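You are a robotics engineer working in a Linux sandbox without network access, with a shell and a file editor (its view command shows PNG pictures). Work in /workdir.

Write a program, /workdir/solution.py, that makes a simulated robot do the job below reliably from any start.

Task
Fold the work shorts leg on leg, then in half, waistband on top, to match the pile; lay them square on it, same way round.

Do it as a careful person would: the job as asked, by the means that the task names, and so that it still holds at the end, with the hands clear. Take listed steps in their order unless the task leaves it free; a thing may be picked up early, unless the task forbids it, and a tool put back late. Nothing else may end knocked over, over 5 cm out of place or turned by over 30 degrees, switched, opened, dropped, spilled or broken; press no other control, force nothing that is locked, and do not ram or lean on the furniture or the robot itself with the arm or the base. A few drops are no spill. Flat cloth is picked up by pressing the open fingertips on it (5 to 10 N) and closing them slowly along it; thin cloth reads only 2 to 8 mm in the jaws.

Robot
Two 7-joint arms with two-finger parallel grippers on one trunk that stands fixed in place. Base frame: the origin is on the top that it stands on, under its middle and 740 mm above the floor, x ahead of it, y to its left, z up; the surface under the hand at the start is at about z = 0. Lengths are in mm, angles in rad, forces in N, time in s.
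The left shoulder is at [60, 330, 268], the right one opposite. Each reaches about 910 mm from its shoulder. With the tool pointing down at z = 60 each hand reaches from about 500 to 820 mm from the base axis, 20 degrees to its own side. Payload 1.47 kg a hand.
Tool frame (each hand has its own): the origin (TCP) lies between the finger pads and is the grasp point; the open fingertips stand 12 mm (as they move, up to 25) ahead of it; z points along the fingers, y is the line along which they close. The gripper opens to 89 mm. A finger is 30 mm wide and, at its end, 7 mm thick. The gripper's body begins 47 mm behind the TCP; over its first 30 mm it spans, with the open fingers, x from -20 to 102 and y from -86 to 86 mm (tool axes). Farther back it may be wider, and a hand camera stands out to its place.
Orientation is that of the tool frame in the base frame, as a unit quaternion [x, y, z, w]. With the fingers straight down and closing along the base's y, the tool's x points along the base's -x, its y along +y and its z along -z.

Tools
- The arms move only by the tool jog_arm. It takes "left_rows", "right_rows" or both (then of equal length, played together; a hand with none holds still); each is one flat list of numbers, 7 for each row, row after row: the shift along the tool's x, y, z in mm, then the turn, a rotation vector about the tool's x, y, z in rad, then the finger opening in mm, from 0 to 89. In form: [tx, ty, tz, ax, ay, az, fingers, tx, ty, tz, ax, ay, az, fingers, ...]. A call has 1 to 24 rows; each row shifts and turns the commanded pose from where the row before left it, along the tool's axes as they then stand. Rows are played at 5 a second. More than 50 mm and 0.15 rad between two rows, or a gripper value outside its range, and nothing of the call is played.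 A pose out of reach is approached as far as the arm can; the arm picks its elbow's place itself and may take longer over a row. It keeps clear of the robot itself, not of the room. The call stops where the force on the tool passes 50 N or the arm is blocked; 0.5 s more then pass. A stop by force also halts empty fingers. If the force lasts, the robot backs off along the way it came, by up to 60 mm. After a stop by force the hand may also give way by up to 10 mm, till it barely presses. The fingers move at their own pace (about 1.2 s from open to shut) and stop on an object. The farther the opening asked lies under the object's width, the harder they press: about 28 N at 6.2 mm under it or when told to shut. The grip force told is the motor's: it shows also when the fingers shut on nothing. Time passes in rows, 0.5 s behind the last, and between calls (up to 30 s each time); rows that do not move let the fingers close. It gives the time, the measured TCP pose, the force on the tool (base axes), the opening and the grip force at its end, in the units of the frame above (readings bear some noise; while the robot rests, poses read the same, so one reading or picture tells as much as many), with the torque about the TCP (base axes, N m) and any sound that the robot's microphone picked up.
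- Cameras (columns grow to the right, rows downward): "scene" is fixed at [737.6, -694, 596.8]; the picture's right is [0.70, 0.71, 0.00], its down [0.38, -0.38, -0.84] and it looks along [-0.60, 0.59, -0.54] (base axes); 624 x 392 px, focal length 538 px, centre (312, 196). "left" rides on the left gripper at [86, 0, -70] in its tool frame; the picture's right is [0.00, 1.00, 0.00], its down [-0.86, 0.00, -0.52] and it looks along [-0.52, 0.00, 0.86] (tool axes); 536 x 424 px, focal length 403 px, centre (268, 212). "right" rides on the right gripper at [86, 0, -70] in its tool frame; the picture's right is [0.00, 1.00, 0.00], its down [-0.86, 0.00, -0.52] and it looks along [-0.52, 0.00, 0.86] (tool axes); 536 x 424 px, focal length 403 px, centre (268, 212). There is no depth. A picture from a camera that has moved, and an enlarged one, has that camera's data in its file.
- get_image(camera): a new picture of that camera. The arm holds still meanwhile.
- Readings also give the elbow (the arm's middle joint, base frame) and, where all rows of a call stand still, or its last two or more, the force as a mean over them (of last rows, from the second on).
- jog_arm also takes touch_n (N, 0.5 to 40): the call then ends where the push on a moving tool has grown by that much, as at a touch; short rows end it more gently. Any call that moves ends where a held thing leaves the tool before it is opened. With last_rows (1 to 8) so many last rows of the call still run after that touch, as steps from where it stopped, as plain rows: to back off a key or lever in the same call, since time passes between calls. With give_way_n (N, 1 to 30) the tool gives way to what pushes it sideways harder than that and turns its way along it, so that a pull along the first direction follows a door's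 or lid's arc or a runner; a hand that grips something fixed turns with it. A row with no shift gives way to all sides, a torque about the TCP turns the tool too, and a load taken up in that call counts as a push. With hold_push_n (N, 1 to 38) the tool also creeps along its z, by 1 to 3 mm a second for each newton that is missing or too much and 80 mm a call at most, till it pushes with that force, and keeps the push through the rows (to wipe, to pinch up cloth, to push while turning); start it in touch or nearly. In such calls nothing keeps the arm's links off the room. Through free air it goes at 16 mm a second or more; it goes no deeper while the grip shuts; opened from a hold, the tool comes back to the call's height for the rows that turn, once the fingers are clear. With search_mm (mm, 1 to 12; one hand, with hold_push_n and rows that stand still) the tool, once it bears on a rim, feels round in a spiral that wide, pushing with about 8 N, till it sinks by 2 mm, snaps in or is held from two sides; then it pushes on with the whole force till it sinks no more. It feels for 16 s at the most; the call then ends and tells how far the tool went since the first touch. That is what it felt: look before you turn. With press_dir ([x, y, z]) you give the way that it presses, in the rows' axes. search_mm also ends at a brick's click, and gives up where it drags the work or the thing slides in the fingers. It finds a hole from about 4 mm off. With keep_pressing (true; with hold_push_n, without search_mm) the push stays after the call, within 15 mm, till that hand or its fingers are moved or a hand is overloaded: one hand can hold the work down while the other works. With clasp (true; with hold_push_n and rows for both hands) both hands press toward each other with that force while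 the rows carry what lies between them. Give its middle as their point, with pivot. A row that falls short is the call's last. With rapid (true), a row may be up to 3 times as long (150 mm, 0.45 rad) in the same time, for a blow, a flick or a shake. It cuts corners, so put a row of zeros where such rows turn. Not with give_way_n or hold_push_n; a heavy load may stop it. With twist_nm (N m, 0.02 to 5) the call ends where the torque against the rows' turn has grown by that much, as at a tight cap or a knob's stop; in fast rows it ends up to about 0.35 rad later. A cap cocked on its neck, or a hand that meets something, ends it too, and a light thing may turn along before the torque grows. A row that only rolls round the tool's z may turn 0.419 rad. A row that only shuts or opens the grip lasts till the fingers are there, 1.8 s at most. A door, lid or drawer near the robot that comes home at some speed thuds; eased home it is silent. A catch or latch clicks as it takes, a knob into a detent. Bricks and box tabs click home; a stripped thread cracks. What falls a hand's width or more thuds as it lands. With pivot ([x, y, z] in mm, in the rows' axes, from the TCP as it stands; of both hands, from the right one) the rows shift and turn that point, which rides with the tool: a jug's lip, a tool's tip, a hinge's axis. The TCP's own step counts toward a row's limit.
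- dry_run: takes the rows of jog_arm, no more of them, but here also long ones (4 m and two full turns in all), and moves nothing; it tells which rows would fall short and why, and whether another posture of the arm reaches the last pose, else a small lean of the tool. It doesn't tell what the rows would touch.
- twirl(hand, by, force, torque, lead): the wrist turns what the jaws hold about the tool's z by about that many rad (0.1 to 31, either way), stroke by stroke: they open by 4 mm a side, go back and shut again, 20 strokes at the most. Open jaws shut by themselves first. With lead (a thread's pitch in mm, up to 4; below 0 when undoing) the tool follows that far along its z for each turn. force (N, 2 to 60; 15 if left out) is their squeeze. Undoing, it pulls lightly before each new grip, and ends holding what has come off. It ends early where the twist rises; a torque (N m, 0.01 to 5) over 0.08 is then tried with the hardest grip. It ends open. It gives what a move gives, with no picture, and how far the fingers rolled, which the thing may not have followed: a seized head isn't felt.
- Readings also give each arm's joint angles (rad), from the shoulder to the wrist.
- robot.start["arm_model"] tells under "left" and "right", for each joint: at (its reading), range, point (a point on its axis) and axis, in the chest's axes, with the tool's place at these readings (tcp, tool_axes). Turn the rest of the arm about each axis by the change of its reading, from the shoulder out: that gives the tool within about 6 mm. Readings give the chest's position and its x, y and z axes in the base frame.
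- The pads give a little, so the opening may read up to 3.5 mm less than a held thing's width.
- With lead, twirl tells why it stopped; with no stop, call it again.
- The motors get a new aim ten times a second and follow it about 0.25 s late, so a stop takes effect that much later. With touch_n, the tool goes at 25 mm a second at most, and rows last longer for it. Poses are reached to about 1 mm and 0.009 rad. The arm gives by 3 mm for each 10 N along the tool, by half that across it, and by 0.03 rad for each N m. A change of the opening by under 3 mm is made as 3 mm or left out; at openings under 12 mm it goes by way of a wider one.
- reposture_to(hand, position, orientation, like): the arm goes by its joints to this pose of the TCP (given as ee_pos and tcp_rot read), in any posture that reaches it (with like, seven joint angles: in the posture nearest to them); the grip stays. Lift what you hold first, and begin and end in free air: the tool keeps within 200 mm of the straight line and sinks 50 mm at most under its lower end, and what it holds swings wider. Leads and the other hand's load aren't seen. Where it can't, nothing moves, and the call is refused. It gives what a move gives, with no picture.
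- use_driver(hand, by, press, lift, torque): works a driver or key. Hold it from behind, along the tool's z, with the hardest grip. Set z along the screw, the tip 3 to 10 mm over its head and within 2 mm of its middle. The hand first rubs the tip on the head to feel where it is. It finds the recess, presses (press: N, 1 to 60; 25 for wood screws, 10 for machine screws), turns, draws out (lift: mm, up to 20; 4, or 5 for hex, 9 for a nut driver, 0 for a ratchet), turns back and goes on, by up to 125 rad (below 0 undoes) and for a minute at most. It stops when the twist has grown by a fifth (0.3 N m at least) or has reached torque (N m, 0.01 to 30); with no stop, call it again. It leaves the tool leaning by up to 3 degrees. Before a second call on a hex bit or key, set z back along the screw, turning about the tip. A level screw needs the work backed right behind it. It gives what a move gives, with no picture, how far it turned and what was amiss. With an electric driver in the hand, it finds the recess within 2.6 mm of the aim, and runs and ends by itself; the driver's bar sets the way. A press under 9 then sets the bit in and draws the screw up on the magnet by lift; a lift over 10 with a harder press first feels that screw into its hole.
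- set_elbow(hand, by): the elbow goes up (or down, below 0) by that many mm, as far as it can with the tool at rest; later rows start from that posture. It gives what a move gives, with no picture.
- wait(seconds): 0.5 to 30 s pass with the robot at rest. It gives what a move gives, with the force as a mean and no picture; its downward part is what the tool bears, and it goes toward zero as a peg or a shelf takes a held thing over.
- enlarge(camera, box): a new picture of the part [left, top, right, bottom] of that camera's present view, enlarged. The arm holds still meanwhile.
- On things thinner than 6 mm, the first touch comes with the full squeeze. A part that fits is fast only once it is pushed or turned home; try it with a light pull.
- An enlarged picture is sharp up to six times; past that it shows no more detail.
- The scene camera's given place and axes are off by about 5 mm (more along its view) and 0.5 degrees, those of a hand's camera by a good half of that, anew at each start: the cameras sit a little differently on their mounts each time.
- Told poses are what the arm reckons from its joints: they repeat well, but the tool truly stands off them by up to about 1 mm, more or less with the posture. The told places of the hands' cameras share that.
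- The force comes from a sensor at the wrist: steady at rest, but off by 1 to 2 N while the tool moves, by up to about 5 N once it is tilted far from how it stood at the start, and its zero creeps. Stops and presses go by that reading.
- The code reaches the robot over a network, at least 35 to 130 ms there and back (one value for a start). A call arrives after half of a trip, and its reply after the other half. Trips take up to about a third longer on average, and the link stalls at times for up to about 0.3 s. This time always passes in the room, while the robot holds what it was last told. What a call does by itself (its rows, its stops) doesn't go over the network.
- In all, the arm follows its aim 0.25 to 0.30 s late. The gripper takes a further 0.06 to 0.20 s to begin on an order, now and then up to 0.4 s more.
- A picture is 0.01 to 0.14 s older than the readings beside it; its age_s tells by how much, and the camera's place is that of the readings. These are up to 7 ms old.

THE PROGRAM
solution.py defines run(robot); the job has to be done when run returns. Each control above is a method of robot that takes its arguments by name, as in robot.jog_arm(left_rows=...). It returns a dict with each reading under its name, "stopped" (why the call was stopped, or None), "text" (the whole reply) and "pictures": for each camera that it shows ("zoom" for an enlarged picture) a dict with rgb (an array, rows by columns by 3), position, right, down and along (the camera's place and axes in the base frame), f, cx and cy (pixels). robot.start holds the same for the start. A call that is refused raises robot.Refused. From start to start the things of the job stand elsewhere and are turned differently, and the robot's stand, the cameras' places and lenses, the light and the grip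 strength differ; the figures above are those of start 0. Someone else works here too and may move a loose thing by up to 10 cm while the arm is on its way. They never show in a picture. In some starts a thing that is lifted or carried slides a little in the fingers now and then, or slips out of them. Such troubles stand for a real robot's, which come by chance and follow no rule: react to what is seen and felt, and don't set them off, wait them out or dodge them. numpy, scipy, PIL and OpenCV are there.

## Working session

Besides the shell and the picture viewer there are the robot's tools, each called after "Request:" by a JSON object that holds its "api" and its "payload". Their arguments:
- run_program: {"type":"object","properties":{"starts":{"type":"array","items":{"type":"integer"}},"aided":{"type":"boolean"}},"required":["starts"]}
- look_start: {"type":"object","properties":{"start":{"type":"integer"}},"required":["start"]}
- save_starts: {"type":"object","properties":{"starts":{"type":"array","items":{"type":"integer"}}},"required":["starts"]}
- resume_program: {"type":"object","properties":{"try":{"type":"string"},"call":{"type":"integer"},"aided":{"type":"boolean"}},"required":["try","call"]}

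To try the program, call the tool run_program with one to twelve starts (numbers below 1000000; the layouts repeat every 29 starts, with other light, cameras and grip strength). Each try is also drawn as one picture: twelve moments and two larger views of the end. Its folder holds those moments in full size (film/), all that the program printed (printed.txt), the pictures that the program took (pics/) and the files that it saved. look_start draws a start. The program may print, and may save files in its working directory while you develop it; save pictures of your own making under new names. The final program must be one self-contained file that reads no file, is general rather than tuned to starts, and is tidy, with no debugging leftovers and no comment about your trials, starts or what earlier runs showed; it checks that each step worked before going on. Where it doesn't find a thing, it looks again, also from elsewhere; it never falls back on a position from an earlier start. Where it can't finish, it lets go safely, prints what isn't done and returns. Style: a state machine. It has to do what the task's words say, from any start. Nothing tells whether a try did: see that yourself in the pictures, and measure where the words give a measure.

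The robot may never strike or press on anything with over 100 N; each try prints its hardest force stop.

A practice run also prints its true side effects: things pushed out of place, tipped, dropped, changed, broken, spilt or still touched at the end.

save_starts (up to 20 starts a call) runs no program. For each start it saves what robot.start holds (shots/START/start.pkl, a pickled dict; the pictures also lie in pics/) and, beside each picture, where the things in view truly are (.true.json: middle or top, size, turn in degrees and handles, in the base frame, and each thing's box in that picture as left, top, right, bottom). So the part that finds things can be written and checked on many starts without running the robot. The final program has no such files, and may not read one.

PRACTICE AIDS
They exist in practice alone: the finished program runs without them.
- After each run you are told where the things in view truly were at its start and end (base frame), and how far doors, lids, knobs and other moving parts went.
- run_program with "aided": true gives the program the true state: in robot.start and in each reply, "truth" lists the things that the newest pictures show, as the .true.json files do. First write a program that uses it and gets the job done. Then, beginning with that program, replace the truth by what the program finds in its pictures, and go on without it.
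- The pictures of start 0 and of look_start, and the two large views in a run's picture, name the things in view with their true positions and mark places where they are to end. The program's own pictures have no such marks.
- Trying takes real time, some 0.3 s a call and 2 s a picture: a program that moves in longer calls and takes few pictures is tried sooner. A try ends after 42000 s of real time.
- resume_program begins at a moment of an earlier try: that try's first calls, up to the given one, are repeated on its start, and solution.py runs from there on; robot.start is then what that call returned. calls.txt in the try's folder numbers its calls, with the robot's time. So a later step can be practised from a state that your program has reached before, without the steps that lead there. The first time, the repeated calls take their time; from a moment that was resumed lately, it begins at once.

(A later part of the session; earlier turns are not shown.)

```bash
cd /workdir; for s in 17 23 11 27 8 2; do echo == $s; grep -v -e RECOVER -e ^HANG -e ^SPREAD -e '  grab' -e ^SURVEY -e ^PICK -e '  laid' runs/019_start$s/say.txt | cut -c1-150; done
```

```text
== 17
  pinch l220,58 Oa:114 Wa:134
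 ! wound left 9 221,57,28 [-0.4, -0.5, 1.6, 2.7, 1.0, 0.7, 0.8]
  shut #10 t25 l222,56,32 w10.8 F9
   ~l #11 w10.8>3.7 z417
  corner 380,54,329 Ob:40 Wb:158 L554 held Wa:221 Oa:224
  corner 315,-36,215 Oa:40 Wa:104 L665 held Ob:38 Wb:468
PRINT hang: the cloth left the left hand
  corner 334,-53,213 Oa:33 Wa:96 L667 held Ob:39 Wb:468
PRINT hang: the cloth left the left hand
  corner 337,-51,210 Oa:33 Wa:92 L670 held Ob:38 Wb:468
   ~l #62 w1.9>0.0 z514
PRINT hang: the cloth left the left hand
  corner 336,-12,205 Oa:57 Wa:90 L676 held Ob:41 Wb:469
PRINT hang: the cloth left the left hand
  corner 325,-35,202 Oa:34 Wa:102 L679 held Ob:41 Wb:468
  taut 539 T0.5
  lay 220,-160 190
READ #100 t201
  seen 0.64 Oa188,128,2 Ob278,-403,13 Wb584,-275,4 Wa522,89,2 N550,-86,2
TURN_ABOUT #102 t205
  pinch l536,99 Wa:17 N:185 r571,-289 Wb:19 N:203
  shut #106 t220 l536,96,29 w11.2 F8 r573,-288,29 w4.0 F6
  taut 407 T8.5
  lay 240,0 180
READ #120 t248
 ! wound left 121 251,609,331 [0.5, -1.1, -0.8, 2.1, -0.7, 1.8, 0.5]
  seen 0.58 Oa493,242,7 Ob453,-271,2 Wb288,-174,5 Wa242,183,9 N229,8,5
TURN_ABOUT #122 t252
  pinch l504,223 Oa:21 Wa:264 r463,-249 Ob:24 Wb:190
 ! reposture left 123 [-0.9, -0.5, -0.0, 2.2, -0.0, 1.4, -0.3]
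  shut #127 t275 l503,222,27 w6.8 F6 r465,-250,28 w5.3 F7
  taut 539 T1.4
  lay 220,-140 190
READ #139 t300
  seen 0.6 Oa165,143,8 Ob276,-429,13 Wb523,-267,2 Wa442,91,11 N489,-80,2
LATE
END #141 t304
real 2688
== 23
  pinch l198,70 Oa:112 Wa:132
  shut #10 t24 l199,68,33 w8.0 F9
   ~l #11 w8.0>6.3 z417
  corner 332,-99,353 Ob:27 Wb:130 L536 held Oa:155 Wa:181
  corner 360,-42,203 Oa:28 Wa:55 L679 held Ob:53 Wb:465
  taut 541 T0.9
  lay 160,-120 200
 ! short spread 43 left : row 5 (row 5: the arm would meet the robot's body; short by 6.0 mm and 0.0 rad) 74,136,35 253,-374,35
READ #47 t94
  seen 0.5 Oa388,231,13 Ob269,-384,7 Wb129,-10,14 Wa80,206,13 N228,156,40
TURN_ABOUT #49 t99
  pinch l370,205 Oa:31 N:150 r286,-342 Ob:45 Wb:366
 ! wound left 52 370,205,25 [1.9, -0.5, -1.7, 2.7, -1.0, 0.7, -0.6]
  shut #53 t114 l370,205,27 w3.5 F7 r288,-341,26 w3.8 F8
  taut 540 T1.2
  lay 160,-120 200
READ #65 t139
  seen 0.63 Oa62,174,11 Ob267,-415,-12 Wb500,-223,3 Wa412,144,10 N465,-31,2
TURN_ABOUT #67 t144
  pinch l388,118 Wa:35 N:167 r475,-214 Wb:26 N:183
 ! wound left 69 388,118,53 [2.3, -0.5, -1.8, 2.5, -0.8, 0.7, -0.2]
  shut #71 t161 l388,116,28 w10.8 F8 r477,-213,27 w6.3 F8
   ~r #72 w6.3>4.9 z398
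 ! wound left 73 390,144,530 [2.1, -0.4, -1.1, 1.2, -0.4, 2.1, -0.7]
  taut 367 T8.6
  lay 160,40 150
READ #86 t188
  seen 0.86 Oa561,96,-96 Ob389,-363,14 Wb31,-108,21 Wa232,197,41 N119,62,10
FOLD_LEGS #88 t193
  pinch l156,42 N:41 Wa:172 r457,-123 Oa:242 Ob:249
 ! stop fold_legs 93 stopped in row 1 (right hand): the held thing left the tool; the commanded pose is now the measured one
  shut #97 t222 l157,41,28 w10.1 F7 r459,-122,27 w4.9 F8
  taut 355 T2.5
  lay 220,-60 200
   ~l #101 w9.1>5.2 z353
HALVE #108 t241
 ! wound left 109 250,609,331 [0.6, -1.1, -0.8, 2.1, -0.8, 1.9, 0.6]
 ! reposture left 111 [-0.9, -0.5, -0.0, 2.2, -0.0, 1.4, -0.3]
  seen 0.49 Oa527,-200,11 Ob487,-206,11 Wb288,213,2 Wa312,190,42 N125,164,21
  pinch l432,-22 Ob:191 Oa:201 r231,-89 N:274 Ob:281
 ! wound left 115 432,-23,150 [-1.2, -0.7, 1.8, 1.9, 0.8, 1.2, 0.5]
  shut #119 t272 l432,-23,30 w10.1 F7 r231,-88,31 w12.2 F8
  taut 213 T2.1
  lay 447,262 12
CHECK #130 t294
END #132 t296
real 2594
== 11
  pinch l204,80 Oa:118 Wa:136
  shut #10 t24 l206,78,32 w8.0 F9
   ~l #11 w8.0>4.8 z416
  corner 333,-102,342 Ob:29 Wb:129 L549 held Wa:151 Oa:187
  corner 335,-76,232 Oa:43 Wa:73 L650 held Ob:35 Wb:459
  taut 541 T1.0
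  lay 240,-160 180
READ #47 t97
  seen 0.62 Oa273,120,4 Ob236,-441,17 Wb536,-349,1 Wa604,-32,-88 N607,-214,-60
TURN_ABOUT #49 t102
  pinch l572,12 Wa:55 N:229 r570,-318 Wb:45 N:110
  shut #53 t117 l572,11,28 w4.0 F7 r572,-318,32 w7.2 F7
  taut 364 T8.4
  lay 160,40 150
READ #68 t147
  seen 0.71 Oa533,119,1 Ob331,-347,18 Wb38,-155,14 Wa288,101,15 N177,-44,6
  seen 0.71 Oa533,119,1 Ob331,-347,18 Wb38,-155,14 Wa288,101,15 N177,-44,6
TURN_ABOUT #72 t155
  pinch l522,117 Oa:11 Wa:234 r313,-323 Ob:29 N:310
  shut #76 t174 l523,116,29 w3.6 F7 r316,-324,28 w6.0 F7
  taut 541 T0.9
  lay 220,-160 190
READ #88 t200
  seen 0.67 Oa183,126,5 Ob287,-435,19 Wb570,-310,2 Wa523,50,10 N548,-132,2
TURN_ABOUT #90 t205
  pinch l492,37 Wa:34 N:177 r537,-303 Wb:33 N:171
  shut #94 t221 l493,33,28 w10.0 F7 r537,-303,28 w6.4 F6
  taut 356 T7.3
  lay 160,40 150
READ #108 t248
  seen 0.83 Oa633,66,-27 Ob358,-377,12 Wb82,-136,9 Wa283,180,11 N200,3,6
  seen 0.83 Oa633,66,-27 Ob358,-377,12 Wb82,-136,9 Wa283,180,11 N200,3,6
TURN_ABOUT #112 t257
  pinch l578,83 Oa:57 Wa:310 r337,-356 Ob:29 Wb:336
  shut #116 t273 l580,82,28 w4.4 F7 r339,-357,28 w6.0 F6
  taut 540 T0.8
  lay 240,-160 180
READ #128 t299
  seen 0.65 Oa290,125,1 Ob251,-435,14 Wb551,-334,1 Wa533,39,5 N552,-150,2
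LATE
END #130 t304
real 2936
== 27
  pinch r332,-126 N:35 Ob:57
  shut #10 t26 r334,-124,41 w8.6 F8
  corner 391,13,454 Oa:32 Ob:126 L433 held N:35 Wb:110
  corner 342,-48,240 Ob:27 Wb:101 L643 held Oa:40 Wa:454
  taut 541 T0.9
  lay 260,-140 180
READ #47 t106
  seen 0.69 Oa250,161,6 Ob278,-434,15 Wb626,-301,-90 Wa585,28,1 N610,-109,-71
TURN_ABOUT #49 t111
  pinch l572,63 Wa:37 N:175 r572,-335 Wb:63 N:229
  shut #53 t127 l575,60,29 w9.8 F7 r574,-335,28 w5.1 F8
  taut 431 T7.7
  lay 260,-160 180
READ #67 t155
  seen 0.63 Oa523,95,2 Ob455,-455,6 Wb333,-323,16 Wa276,9,4 N299,-139,5
TURN_ABOUT #69 t158
  pinch l523,62 Oa:33 Wa:252 r476,-423 Ob:38 Wb:174
  shut #73 t177 l524,61,34 w7.4 F7 r477,-423,29 w3.9 F6
   ~l #74 w7.4>5.9 z396
  taut 539 T1.2
  lay 260,-140 180
READ #85 t205
 ! wound left 86 251,610,330 [0.9, -1.4, -0.8, 2.1, -1.0, 2.2, 0.8]
  seen 0.65 Oa272,166,21 Ob273,-440,14 Wb591,-306,11 Wa531,29,1 N577,-115,2
TURN_ABOUT #87 t210
  pinch l546,30 Wa:15 N:147 r564,-291 Wb:30 N:176
 ! reposture left 88 [-0.9, -0.5, -0.0, 2.2, -0.0, 1.4, -0.3]
  shut #92 t232 l547,26,29 w6.2 F7 r566,-291,28 w10.1 F8
  taut 332 T8.0
  lay 160,20 150
READ #106 t260
  seen 0.86 Oa627,75,-68 Ob394,-384,1 Wb47,-97,20 Wa257,133,16 N142,63,13
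FOLD_LEGS #108 t265
  pinch l176,48 N:37 Wa:117 r477,-125 Oa:249 Ob:271
 ! stop fold_legs 113 stopped in row 1 (right hand): the held thing left the tool; the commanded pose is now the measured one
 ! wound left 116 177,47,21 [-0.2, -0.6, 1.6, 2.7, 1.0, 0.7, -0.1]
  shut #117 t289 l178,47,28 w9.8 F7 r478,-125,28 w3.9 F7
  taut 362 T2.4
  lay 240,-120 200
   ~l #123 w9.8>5.1 z59
HALVE #128 t310
  seen 0.49 Oa537,-274,14 Ob519,-240,2 Wb318,156,4 Wa304,104,44 N139,104,16
  pinch l445,-83 Ob:173 Oa:212 r242,-143 Wa:254 N:267
  shut #136 t340 l445,-85,31 w8.2 F8 r243,-142,31 w11.7 F8
   ~r #137 w11.7>7.4 z339
  taut 214 T2.3
  lay 457,202 6
CHECK #147 t364
END #149 t366
real 3675
== 8
  pinch l262,24 Oa:115 Wa:137
  shut #10 t24 l264,21,33 w11.9 F8
   ~l #11 w11.9>10.5 z416
   ~l #12 w10.5>8.4 z880
  corner 400,12,305 Ob:27 Wb:151 L578 held Wa:225 Oa:237
  corner 368,-32,198 Oa:57 Wa:82 L682 held Ob:41 Wb:497
PRINT hang: the cloth left the left hand
  corner 358,-53,198 Oa:37 Wa:71 L683 held Ob:41 Wb:496
  taut 541 T1.0
  lay 180,-240 180
READ #60 t121
  seen 0.56 Oa232,34,9 Ob205,-515,12 Wb490,-371,2 Wa513,-18,1 N496,-202,1
TURN_ABOUT #62 t126
  pinch l509,-40 Wa:22 N:162 r494,-368 Wb:5 N:166
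  shut #66 t140 l508,-43,28 w10.0 F8 r495,-368,29 w7.3 F7
  taut 367 T7.9
  lay 160,40 150
READ #81 t169
  seen 0.72 Oa576,4,-39 Ob310,-360,21 Wb71,-120,6 Wa276,191,44 N186,35,6
  seen 0.72 Oa576,4,-39 Ob310,-360,21 Wb71,-120,6 Wa276,191,44 N186,35,6
TURN_ABOUT #85 t176
  pinch l531,41 Oa:57 Wa:296 r287,-348 Ob:25 Wb:314
  shut #89 t191 l532,39,28 w6.5 F7 r289,-348,31 w8.1 F9
   ~l #90 w6.5>4.3 z397
   ~r #90 w8.1>5.9 z398
  taut 540 T1.4
  lay 200,-240 180
READ #101 t218
  seen 0.62 Oa262,24,10 Ob235,-511,32 Wb526,-394,6 Wa506,-14,9 N529,-198,1
TURN_ABOUT #103 t223
  pinch l481,-33 Wa:31 N:172 r508,-374 Wb:27 N:176
  shut #107 t239 l481,-34,27 w5.9 F7 r509,-373,29 w6.5 F6
  taut 358 T7.8
  lay 160,40 150
READ #121 t267
  seen 0.81 Oa559,63,-95 Ob331,-379,17 Wb51,-119,32 Wa263,189,58 N186,22,21
  seen 0.81 Oa559,63,-95 Ob331,-379,17 Wb51,-119,32 Wa263,189,58 N186,22,21
TURN_ABOUT #125 t274
  pinch l531,111 Oa:55 Wa:279 r344,-350 Ob:31 Wb:373
 ! wound left 126 530,112,146 [2.5, -0.6, -1.9, 1.9, -0.7, 1.1, -1.1]
  shut #129 t289 l533,110,29 w5.9 F7 r347,-351,28 w4.1 F9
   ~l #130 w5.9>4.1 z396
   ~r #130 w4.1>2.7 z396
  taut 539 T0.9
  lay 200,-220 180
 ! wound left 134 575,50,506 [2.8, -0.5, -1.8, 1.1, -0.6, 1.6, -0.8]
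READ #141 t312
 ! wound left 142 250,608,331 [0.5, -1.1, -0.8, 2.1, -0.7, 1.8, 0.5]
  seen 0.58 Oa260,44,6 Ob216,-523,31 Wb500,-327,5 Wa414,45,1 N482,-135,1
LATE
END #143 t317
real 2835
== 2
  pinch l234,122 Oa:118 Wa:138
  shut #10 t24 l236,118,33 w10.8 F7
   ~l #11 w10.8>9.2 z416
  corner 383,59,371 Ob:28 Wb:118 L512 held Oa:148 Wa:218
   ~l #22 w9.2>7.3 z566
  corner 282,54,199 Oa:35 Wa:99 L687 held Ob:33 Wb:465
  taut 539 T0.3
  lay 300,260 120
 ! wound right 42 122,31,218 [-0.3, -1.5, 1.0, 2.3, 1.1, 1.9, 3.1]
 ! short spread 42 right : row 17 (row 17: the arm would meet the robot's body; short by 9.0 mm and 0.0 rad) 586,308,211 122,31,218
PRINT spread_hung: a hand did not get to its place
PRINT hang: no low corner is seen
  corner 276,-59,221 Oa:63 Wa:156 L665 held Ob:32 Wb:474
  taut 541 T0.5
  lay 280,240 150
 ! wound right 76 146,5,66 [-0.1, -0.7, 1.5, 2.6, 1.0, 0.9, 2.7]
READ #80 t162
  seen 0.76 Oa434,509,44 Ob147,22,18 Wb505,-82,-106 Wa776,180,-15 N636,58,-66
TURN_ABOUT #82 t167
  pinch l726,206 Wa:55 N:173 r438,-86 Wb:66 N:244
  shut #86 t182 l728,205,26 w4.4 F7 r438,-84,28 w3.5 F7
  taut 437 T7.6
  lay 260,220 120
 ! wound right 95 87,84,93 [-0.2, -0.8, 1.6, 2.4, 1.0, 1.0, 0.3]
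READ #100 t211
 ! reposture right 101 [-0.9, -0.5, -0.0, 2.2, -0.0, 1.4, -0.3]
  seen 0.63 Oa619,48,8 Ob76,-109,4 Wb161,104,6 Wa478,288,39 N306,224,6
TURN_ABOUT #103 t218
  pinch l592,65 Oa:31 Wa:250 r101,-95 Ob:28 Wb:207
  shut #107 t233 l593,63,26 w4.4 F7 r100,-92,28 w5.3 F8
  taut 541 T0.5
  lay 280,240 150
READ #119 t260
  seen 0.67 Oa422,502,50 Ob112,-8,18 Wb471,-87,1 Wa678,216,1 N528,93,3
TURN_ABOUT #121 t265
  pinch l652,225 Wa:27 N:180 r460,-64 Wb:24 N:171
  shut #125 t280 l653,225,27 w6.4 F6 r461,-62,29 w5.3 F6
  taut 360 T7.1
  lay 240,280 150
READ #139 t307
  seen 0.8 Oa667,319,1 Ob412,-148,9 Wb154,114,15 Wa339,415,40 N251,269,5
 ! wound right 142 248,-608,325 [0.7, -1.2, -0.8, 2.1, -0.8, 1.9, 0.6]
 ! reposture right 144 [-0.9, -0.5, -0.0, 2.2, -0.0, 1.4, -0.3]
  seen 0.8 Oa667,319,1 Ob412,-148,9 Wb154,114,15 Wa339,415,40 N251,269,5
LATE
END #146 t323
real 3164
```

```bash
cd /workdir && wc -l src/*.py && ls runs | tail -30
```

```text
  269 src/1_arms.py
  237 src/2_sight.py
  149 src/3_plan.py
  397 src/4_job.py
 1052 total
010_start2
011_start0
011_start11
011_start13
011_start17
011_start23
011_start27
012_start11
012_start13
012_start17
012_start21
012_start23
012_start27
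013_start8
014_start27
015_start27
016_start27
017_start27
018_start0
018_start11
018_start17
018_start2
018_start23
018_start8
019_start11
019_start17
019_start2
019_start23
019_start27
019_start8
```

```bash
cd /workdir && cat src/1_arms.py src/2_sight.py
```

```text
"""Folds the work shorts leg on leg, then in half, and lays them square on the pile.

Every step looks from above, pinches the cloth, lets it hang and draws it down flat.
Lengths are in mm and angles in rad, in the base frame.
"""
from collections import Counter

import cv2
import numpy as np
from scipy import ndimage, optimize
from scipy.spatial.transform import Rotation

HANDS = ("left", "right")
SIDE = {"left": 1.0, "right": -1.0}
SHOULDER = {"left": np.array([60.0, 330.0, 268.0]), "right": np.array([60.0, -330.0, 268.0])}
UPPER_ARM, FOREARM, HAND_LENGTH, WRIST_OFFSET = 298.0, 351.0, 246.0, 76.0
CAMERA_AT = np.array([86.0, 0.0, -70.0])
CAMERA_TILT = 0.544
OPEN = 89.0
QUARTER = np.pi / 2
LEANS = np.stack(np.meshgrid(*[np.arange(-1.4, 1.41, 0.04)] * 2), -1).reshape(-1, 2)
LEANS = LEANS[np.hypot(*LEANS.T) < 1.41]


class Setback(Exception):
    """A step did not work; the job goes on from the state that the shorts are in."""


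def unit(angle):
    return np.stack([np.cos(angle), np.sin(angle)], -1)


def angle_of(v):
    return np.arctan2(v[..., 1], v[..., 0])


def wrap(angle, period=2 * np.pi):
    return (angle + period / 2) % period - period / 2


def norm(v):
    return np.linalg.norm(v, axis=-1)


def lack(value, least):
    return np.maximum(least - value, 0.0)


def raised(points, z):
    points = np.asarray(points, float)[..., :2]
    return np.concatenate([points, np.broadcast_to(z, points.shape[:-1])[..., None]], -1)


def other(hand):
    return HANDS[1 - HANDS.index(hand)]


# ---------------------------------------------------------------- poses

def pose(point, head, lean=(0.0, 0.0)):
    """A hand's pose: TCP, bearing of the camera's side, and lean of the fingers from plumb."""
    return np.array([*point, head, *lean], float)


def axes_of(p):
    lean = Rotation.from_rotvec([p[5], -p[4], 0.0])
    return (lean * Rotation.from_rotvec([0.0, 0.0, p[3]])).as_matrix() @ np.diag([1.0, -1.0, -1.0])


def bearing(hand, point):
    return angle_of(np.asarray(point)[..., :2] - SHOULDER[hand][:2])


def radius(hand, point):
    return norm(np.asarray(point)[..., :2] - SHOULDER[hand][:2])


def wrist(hand, point, lean):
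    """The back of the hand and the forearm's end, from the shoulder."""
    size = norm(lean)
    fingers = raised(lean * np.sinc(size / np.pi)[..., None], -np.cos(size))
    back = point - SHOULDER[hand] - HAND_LENGTH * fingers
    aside = back - np.sum(back * fingers, -1, keepdims=True) * fingers
    return back, back - WRIST_OFFSET * aside / (norm(aside)[..., None] + 1e-6)


def stretch(hand, point, lean):
    return norm(wrist(hand, point, lean)[1])


def skeleton(hand, point, lean):
    """Points along the arm, with its elbow up."""
    back, end = wrist(hand, point, lean)
    far = np.clip(norm(end), 100.0, UPPER_ARM + FOREARM - 1.0)
    rise = np.arctan2(end[..., 2], norm(end[..., :2]))
    rise = rise + np.arccos((far ** 2 + UPPER_ARM ** 2 - FOREARM ** 2) / (2 * far * UPPER_ARM))
    elbow = UPPER_ARM * raised(unit(angle_of(end)) * np.cos(rise)[..., None], np.sin(rise))
    joints = [0 * end, elbow, end, back, point - SHOULDER[hand]]
    parts = [a + (b - a) * s for a, b, n in zip(joints, joints[1:], (4, 6, 1, 4)) for s in np.arange(1, n + 1) / n]
    return np.stack(parts, -2) + SHOULDER[hand]


def clearance(left, right, leans=(np.zeros(2), np.zeros(2))):
    """The least distance between the two arms' middle lines."""
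    a, b = skeleton("left", left, leans[0]), skeleton("right", right, leans[1])
    return norm(a[..., :, None, :] - b[..., None, :, :]).min((-1, -2))


def carrying(hand, point, head, wish=(0.0, 0.0)):
    """The pose at point whose lean is nearest to wish among those that keep the arm bent."""
    leans = np.vstack([wish, LEANS])
    far = stretch(hand, np.asarray(point, float), leans)
    cost = norm(leans - wish) + 0.03 * (lack(612.0, far) + lack(far, 165.0))
    return pose(point, head, leans[np.argmin(cost)])


def looking(hand, target, height):
    """The pose whose camera looks down on target from that height."""
    head, far = bearing(hand, target), radius(hand, target)
    for out in np.arange(max(far, 300.0), 240.0, -15.0):
        p = pose((0, 0, 0), head, unit(head) * (CAMERA_TILT + np.arctan2(max(far - out, 0.0), height)))
        p[:3] = raised(SHOULDER[hand][:2] + unit(head) * out, height) - axes_of(p) @ CAMERA_AT
        if stretch(hand, p[:3], p[4:]) < 610.0:
            break
    return p


def facing(hand, point, back, swing=0.0):
    """The pose whose camera, under the fingers, looks level at point from the hand's own side."""
    course = -SIDE[hand] * (1.8 + swing)
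    p = pose((0, 0, 0), course + SIDE[hand] * np.pi, unit(course) * (QUARTER - CAMERA_TILT))
    p[:3] = point - raised(unit(course) * back, 0.0) - axes_of(p) @ CAMERA_AT
    return p


def parked(hand):
    return pose((250.0, SIDE[hand] * 610.0, 330.0), SIDE[hand] * 0.7)


def moved(p, shift):
    return p + np.append(shift, np.zeros(3))


def arc(hand, start, goal):
    """Poses from start to goal, swinging round the hand's shoulder."""
    way = np.linspace(start, goal, 7)
    swing = np.linspace(bearing(hand, start), bearing(hand, goal), 7)
    out = np.linspace(radius(hand, start), radius(hand, goal), 7)
    way[:, :2] = SHOULDER[hand][:2] + out[:, None] * unit(swing)
    way[1:-1] = [carrying(hand, p[:3], p[3], p[4:]) for p in way[1:-1]]
    return way


# ---------------------------------------------------------------- arms

class Arms:
    """Moves the hands through poses, and minds what they hold."""

    def __init__(self, robot):
        self.robot = robot
        self.at, self.jaws, self.holding = {}, {}, set()
        for hand in HANDS:
            roll = SIDE[hand] * robot.start[hand + "_joint angles"][6]
            self.at[hand] = pose((0, 0, 0), bearing(hand, robot.start[hand + "_ee_pos"]) + roll)
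            self.jaws[hand] = OPEN
        self.read(robot.start)

    def read(self, reply):
        self.reply = reply
        for hand in HANDS:
            axes = Rotation.from_quat(reply[hand + "_tcp_rot"]).as_matrix()
            lean = unit(angle_of(axes[:, 2])) * np.arctan2(norm(axes[:2, 2]), -axes[2, 2])
            plumb = Rotation.from_rotvec([lean[1], -lean[0], 0.0]).as_matrix().T @ axes
            head = self.at[hand][3]
            self.at[hand] = pose(reply[hand + "_ee_pos"], head + wrap(angle_of(plumb[:, 0]) - head), lean)
        lost = {hand for hand in self.holding if reply[hand + "_width"] < 0.4}
        if lost:
            self.holding -= lost
            raise Setback("the cloth left the %s hand" % " and the ".join(sorted(lost)))

    @staticmethod
    def rows(start, poses, jaws):
        rows = []
        for p, opening in zip(poses, jaws):
            back = axes_of(start).T
            rows += [*back @ (p[:3] - start[:3]), *Rotation.from_matrix(back @ axes_of(p)).as_rotvec(), opening]
            start = p
        return [round(float(v), 5) for v in rows]

    def steps(self, ways, step):
        """Cuts ways, whose k-th poses are passed together, into rows."""
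        tracks = {hand: np.vstack([self.at[hand], way]) for hand, way in ways.items()}
        legs = [np.diff(track, axis=0) for track in tracks.values()]
        cost = np.max([np.maximum(norm(d[:, :3]) / step, (abs(d[:, 3]) + norm(d[:, 4:])) / 0.145) for d in legs], 0)
        clock = np.append(0.0, np.cumsum(cost + 1e-6))
        ticks = np.linspace(0.0, clock[-1], int(np.ceil(clock[-1])) + 1)[1:]
        return {hand: np.stack([np.interp(ticks, clock, c) for c in track.T], 1) for hand, track in tracks.items()}

    def play(self, paths, jaws=None, **options):
        """Plays the rows; tells whether all of them ran."""
        for first in range(0, len(next(iter(paths.values()))), 24):
            rows = {}
            for hand, path in paths.items():
                part = path[first:first + 24]
                start = path[first - 1] if first else self.at[hand]
                rows[hand + "_rows"] = self.rows(start, part, jaws[hand] if jaws else [self.jaws[hand]] * len(part))
            heads = {hand: self.at[hand][3] for hand in paths}
            reply = self.robot.jog_arm(**rows, **options)
            ran = not reply["stopped"] and "out of reach" not in reply["text"]
            for hand, path in paths.items():
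                goal = path[first:first + 24][-1][3]
                self.at[hand][3] = goal if ran else (goal + heads[hand]) / 2
            self.read(reply)
            if not ran:
                return False
        return True

    def go(self, ways, step=47.0, **options):
        return self.play(self.steps(ways, step), **options)

    def must(self, ways, step=47.0):
        if not self.go(ways, step) and max(norm(self.at[h][:3] - ways[h][-1][:3]) for h in ways) > 25.0:
            raise Setback("a hand did not get to its place")

    def travel(self, goals):
        """Takes the hands to their goals: together, or in turn where they would meet."""
        for hand in set(goals) - self.holding:
            self.unwind(hand)
        ways = {hand: arc(hand, self.at[hand], goals.get(hand, self.at[hand])) for hand in HANDS}
        plans = [ways] + [{hand: np.pad(way, ((0, 6) if hand == first else (6, 0), (0, 0)), "edge")
                           for hand, way in ways.items()} for first in HANDS]

        def room(plan):
            left, right = plan["left"][1:-1], plan["right"][1:-1]
            return min(clearance(left[:, :3], right[:, :3], (left[:, 4:], right[:, 4:])).min(), 215.0)

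        plan = max(plans, key=room)
        self.must({hand: plan[hand] for hand in goals})

    def unwind(self, hand):
        """Parks a free hand by its joints if its shoulder has twisted far round."""
        joints = self.reply[hand + "_joint angles"]
        if abs(joints[0] + SIDE[hand] * bearing(hand, self.at[hand])) > 1.4 and self.at[hand][2] > 110.0:
            p = parked(hand)
            like = [-SIDE[hand] * bearing(hand, p), -0.4, 0.0, 2.1, 0.0, 1.4, SIDE[hand] * (p[3] - bearing(hand, p))]
            reply = self.robot.reposture_to(hand=hand, position=p[:3].tolist(), like=[float(v) for v in like],
                                            orientation=Rotation.from_matrix(axes_of(p)).as_quat().tolist())
            self.at[hand] = p
            self.read(reply)

    def wait(self, seconds):
        self.read(self.robot.wait(seconds=seconds))

    def set_jaws(self, hands, opening):
        self.holding -= set(hands)
        self.jaws.update({hand: opening for hand in hands})
        self.play({hand: [self.at[hand]] for hand in hands})

    def confirm_hold(self, hands):
        self.jaws.update({hand: 0.0 for hand in hands})
        self.holding |= set(hands)
        self.read(self.reply)

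    def span(self):
        return self.at["left"][:3] - self.at["right"][:3]

    def tension(self):
        pull = np.subtract(self.reply["right_wrist_force"], self.reply["left_wrist_force"])
        return pull @ self.span() / norm(self.span()) / 2


# ---------------------------------------------------------------- sight

CELL = 2.0
CORNER = np.array([-100.0, -900.0])
CELLS = CORNER + CELL * np.stack(np.meshgrid(np.arange(550), np.arange(950), indexing="ij"), -1)
CLOTH_BLUE, WOOD_BLUE = -0.33, -0.88

# One side of the flat shorts: out from the centre seam, and down from the waist.
LENGTH, WAIST, HEM, CROTCH = 470.0, 188.0, 290.0, 265.0
PATTERN = np.array([(0, 0), (WAIST, 0), (WAIST, 40), (211, 68), (245, 150), (273, CROTCH),
                    (HEM, LENGTH), (15, LENGTH), (0, CROTCH)], float)
SEAM_INSET = 40.0
# A piece of the pile: out from its straight side, and from its fold toward its waistband.
PIECE = np.array([(0, 0), (272, 0), (HEM, 40), (HEM, 197), (211, 197), (WAIST, 224), (WAIST, 264), (0, 264)], float)


class Frame:
    """A place and a turn on the table, or an array of them."""

    def __init__(self, origin, turn):
        self.origin, self.turn = np.asarray(origin, float), turn

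    def __call__(self, x, y):
        x, y = np.asarray(x, float)[..., None], np.asarray(y, float)[..., None]
        return self.origin + x * unit(self.turn) + y * unit(self.turn + QUARTER)

    def local(self, points):
        d = np.asarray(points)[..., :2] - self.origin
        return np.stack([d @ unit(self.turn), d @ unit(self.turn + QUARTER)], -1)


def project(picture, points):
    d = np.asarray(points, float) - picture["position"]
    depth = np.maximum(d @ picture["along"], 1.0)
    return np.stack([picture["cx"] + picture["f"] * (d @ picture["right"]) / depth,
                     picture["cy"] + picture["f"] * (d @ picture["down"]) / depth], -1)


def sample(image, picture, points):
    """The image's values at these points; NaN where the picture doesn't show them."""
    pixels = project(picture, points).astype(np.float32)
    return cv2.remap(image, pixels[..., 0], pixels[..., 1], cv2.INTER_LINEAR,
                     borderMode=cv2.BORDER_CONSTANT, borderValue=np.nan)


def slopes(picture):
    rows, columns = np.indices(picture["rgb"].shape[:2])
    return (columns - picture["cx"]) / picture["f"], (rows - picture["cy"]) / picture["f"]


def colours(picture):
    """Log of blue over red, and brightness."""
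    rgb = cv2.GaussianBlur(picture["rgb"][:, :, :3].astype(np.float32), (0, 0), 0.7) + 4.0
    return np.log(rgb[..., 2] / rgb[..., 0]), rgb[..., 1]


def cloth_tint(picture):
    """How blue this camera sees the cloth from above; None where it shows too little of it."""
    blue, _ = colours(picture)
    return float(np.median(blue[blue > 0.15])) if picture["along"][2] < -0.7 and (blue > 0.15).sum() > 4000 else None


def blueness(picture):
    """Blue over red, counted from the cloth's own; NaN where the open fingers stand."""
    across, down = slopes(picture)
    return np.where((down > 0.15) & (abs(across) > 0.29), np.nan, colours(picture)[0] - picture["tint"]).astype(np.float32)


def view_margin(p, points):
    """How far, as a slope, the points stay inside the free part of the picture from the hand's pose p."""
    d = (raised(points, 0.0) - p[:3]) @ axes_of(p) - CAMERA_AT
    sin, cos = np.sin(CAMERA_TILT), np.cos(CAMERA_TILT)
    depth = d @ (-sin, 0.0, cos)
    across, down = abs(d[:, 1]) / depth, d @ (-cos, 0.0, -sin) / depth
    return np.minimum.reduce([0.64 - across, 0.5 - abs(down), np.maximum(0.15 - down, 0.29 - across)]).min()


def plan_view(pictures, z):
    """Blueness over the table's cells."""
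    return np.fmax.reduce([sample(blueness(p), p, raised(CELLS, z)) for p in pictures])


def largest(mask):
    labels, count = ndimage.label(mask)
    return labels == 1 + np.argmax(np.bincount(labels.ravel())[1:]) if count else mask


def depth_in(mask):
    """How far each cell lies inside the mask; below zero outside it."""
    inner, outer = (cv2.distanceTransform(m.astype(np.uint8), cv2.DIST_L2, 5) for m in (mask, ~mask))
    return CELL * np.where(mask, np.minimum(inner, 1e3) - 0.5, 0.5 - np.minimum(outer, 1e3))


def lookup(field, points):
    index = np.moveaxis((np.asarray(points)[..., :2] - CORNER) / CELL, -1, 0)
    return ndimage.map_coordinates(field, index.reshape(2, -1), order=1, mode="nearest").reshape(index.shape[1:])


def filled(polygon):
    corners = np.round((polygon - CORNER) / CELL * 16)[:, ::-1].astype(np.int32)
    return cv2.fillPoly(np.zeros(CELLS.shape[:2], np.uint8), [corners], 1, shift=4) > 0


def hull(mask):
    return filled(cv2.convexHull(CELLS[mask].astype(np.float32))[:, 0])


def outline(polygon, spacing=8.0):
    ends = zip(polygon, np.roll(polygon, -1, 0))
    return np.vstack([np.linspace(a, b, int(norm(b - a) / spacing) + 1, endpoint=False) for a, b in ends])


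def fit(depth, points, frame, weights=1.0):
    """Moves frame so that the points, given in it, lie on the edge of the mask whose depth is given."""
    middle = points.mean(0)

    def placed(v):
        return Frame(Frame(frame(*middle) + v[:2], frame.turn + v[2] / 200)(*-middle), frame.turn + v[2] / 200)

    best = optimize.least_squares(lambda v: weights * lookup(depth, placed(v)(*points.T)), np.full(3, 0.5),
                                  loss="cauchy", f_scale=4.0, diff_step=None, x_scale=10.0, max_nfev=60)
    return placed(best.x)


def find_pile(cloth, near=None):
    """The top piece's frame, and the share of its outline that lies on the cloth's edge."""
    depth, rim = depth_in(cloth), outline(PIECE)
    middles = CELLS[::6, ::6][depth[::6, ::6] > 80.0]
    if near is not None:
        middles = middles[norm(middles - near) < 170.0]
    if not len(middles):
        return None, 0.0
    turns = np.radians(np.arange(0.0, 360.0, 6.0))
    shapes = Frame(np.zeros(2), turns[:, None])(*(rim[::3] - rim.mean(0)).T)
    cost = np.minimum(abs(lookup(depth, middles[:, None, None] + shapes) - 4.0), 25.0).mean(-1)
    m, t = np.unravel_index(np.argmin(cost), cost.shape)
    frame = Frame(Frame(middles[m], turns[t])(*-rim.mean(0)), turns[t])
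    # The piece underneath may show at the fold and the hems, so those edges count little.
    frame = fit(depth, rim, frame, np.where((rim[:, 1] > 200.0) | (rim[:, 0] < 1.0) & (rim[:, 1] > 130.0), 1.0, 0.2))
    return frame, np.mean(abs(lookup(depth, frame(*rim.T)) - 7.0) < 15.0)


def corner_grip(shorts, toward):
    """A grip just inside the corner that lies farthest that way."""
    cells = CELLS[shorts]
    tip = cells[np.argmax(cells @ toward)]
    inward = cells[norm(cells - tip) < 60.0].mean(0) - tip
    return tip + inward / (norm(inward) + 1e-6) * 28.0


def seam_line(pictures, seam):
    """Where the dark centre seam meets the waistband, across the frame at the crotch; None if it isn't clear."""
    down = np.arange(-195.0, -30.0, 2.0)
    ends, starts = np.meshgrid(np.arange(-70.0, 70.0, 1.0), np.arange(-16.0, 17.0, 1.0))
    out = starts.reshape(-1, 1) + (ends - starts).reshape(-1, 1) * down / (40.0 - CROTCH)
    points = raised(seam(np.broadcast_to(down, out.shape), out), 8.0)
    values = []
    for picture in pictures:
        bright = np.log(colours(picture)[1])
        groove = cv2.GaussianBlur(bright, (0, 0), 2.0) - bright
        values.append(np.nan_to_num(np.clip(sample(groove, picture, points), -0.04, 0.04)).mean(1))
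    score = np.max(values, 0)
    return ends.ravel()[np.argmax(score)] if score.max() > max(0.008, 4.0 * score.std()) else None


def find_seam(pictures, shorts, unknown, lane):
    """Grips at the waist and across both inner hems, and the gap there, if the shorts lie open along the lane."""
    slits = (depth_in(depth_in(shorts) > -65.0) > 65.0) & ~shorts & ~unknown
    along, across = np.moveaxis(lane.local(CELLS), -1, 0)
    slit = CELLS[largest(slits & (abs(across) < 110.0) & (along < -170.0))]
    if len(slit) < 150:
        return None
    far = norm(slit - lane.origin)
    crotch, mouth = slit[far < far.min() + 12.0].mean(0), slit[far > far.max() - 40.0].mean(0)
    seam = Frame(crotch, angle_of(mouth - lane.origin))
    down, out = seam.local(CELLS[shorts]).T
    middle = seam_line(pictures, seam)
    if middle is None:
        band = out[down < down.min() + 50.0]
        if abs(np.ptp(band) - 2 * WAIST) > 30.0:
            return None
        middle = (band.min() + band.max()) / 2
    top = down[abs(out - middle) < 25.0].min(initial=0.0)
    hems = [down[(side * out > 30.0) & (side * out < 90.0)].max(initial=0.0) for side in (1, -1)]
    if not (-CROTCH - 70.0 < top < -CROTCH + 45.0 and min(hems) - top > LENGTH - 45.0 and np.ptp(hems) < 45.0):
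        return None
    slit = seam.local(slit)
    for inset in (30.0, 42.0, 55.0, 70.0):
        gap = slit[abs(slit[:, 0] - min(hems) + inset) < 6.0, 1]
        if len(gap) and np.ptp(gap) < 58.0:
            return seam(top + SEAM_INSET, middle), seam(min(hems) - inset, gap.mean()), np.ptp(gap)
    return None


def hanging_cloth(picture):
    """In a level picture: how much each pixel is cloth, and its ray."""
    across, down = slopes(picture)
    rays = picture["along"] + across[..., None] * picture["right"] + down[..., None] * picture["down"]
    bright = colours(picture)[1]
    least = np.interp(bright, (15.0, 40.0, 110.0, 150.0), (-0.58, -0.44, -0.36, -0.1))
    shade = np.clip((blueness(picture) - least) / 0.12 + 0.5, 0.0, 1.0).astype(np.float32)
    return shade, rays


def hanging_end(picture):
    """The rays to the hanging cloth's lowest point and to the middle of the cloth round it; None if there is none."""
    shade, rays = hanging_cloth(picture)
    over_pile = rays[..., 2] > (40.0 - picture["position"][2]) / 1150.0
    labels, _ = ndimage.label(ndimage.binary_opening((shade > 0.5) & over_pile, iterations=3))
    above = np.bincount(labels[rays[..., 2] > 0.25], minlength=2)[1:]
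    if above.max() < 700:
        return None
    cloth = rays[labels == 1 + np.argmax(above)]
    tip = cloth[cloth[:, 2] < cloth[:, 2].min() + 0.004]
    tip = tip[np.argmin(norm(tip - np.median(tip, 0)))]
    return tip, cloth[norm(cloth - tip) < 0.13].mean(0)


def lowest_corner(main, others):
    """Where to take the hanging cloth: just above its lowest point, ranged by stereo. None if that isn't clear."""
    end = hanging_end(main)
    if end is None:
        return None
    tip, inner = end
    shade, rays = hanging_cloth(main)
    near = (norm(rays - tip) < 0.1) & ~np.isnan(shade)
    weights = np.exp(-(norm(rays[near] - tip) / 0.06) ** 2)
    ranges = 1.0 / np.linspace(1.0 / 680.0, 1.0 / 190.0, 200)
    points = main["position"] + ranges[:, None, None] * rays[near]
    errors = np.array([abs(sample(hanging_cloth(p)[0], p, points) - shade[near]) for p in others])
    cost = np.nan_to_num(errors, nan=0.15).mean(0) @ weights / weights.sum()
    best = np.argmin(cost)
    if cost[best] > 0.17 or cost[best] > 0.6 * np.median(cost) or best in (0, len(cost) - 1):
        return None
    return main["position"] + ranges[best] * tip + 28.0 * (inner - tip) / (norm(inner - tip) + 1e-9)
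```

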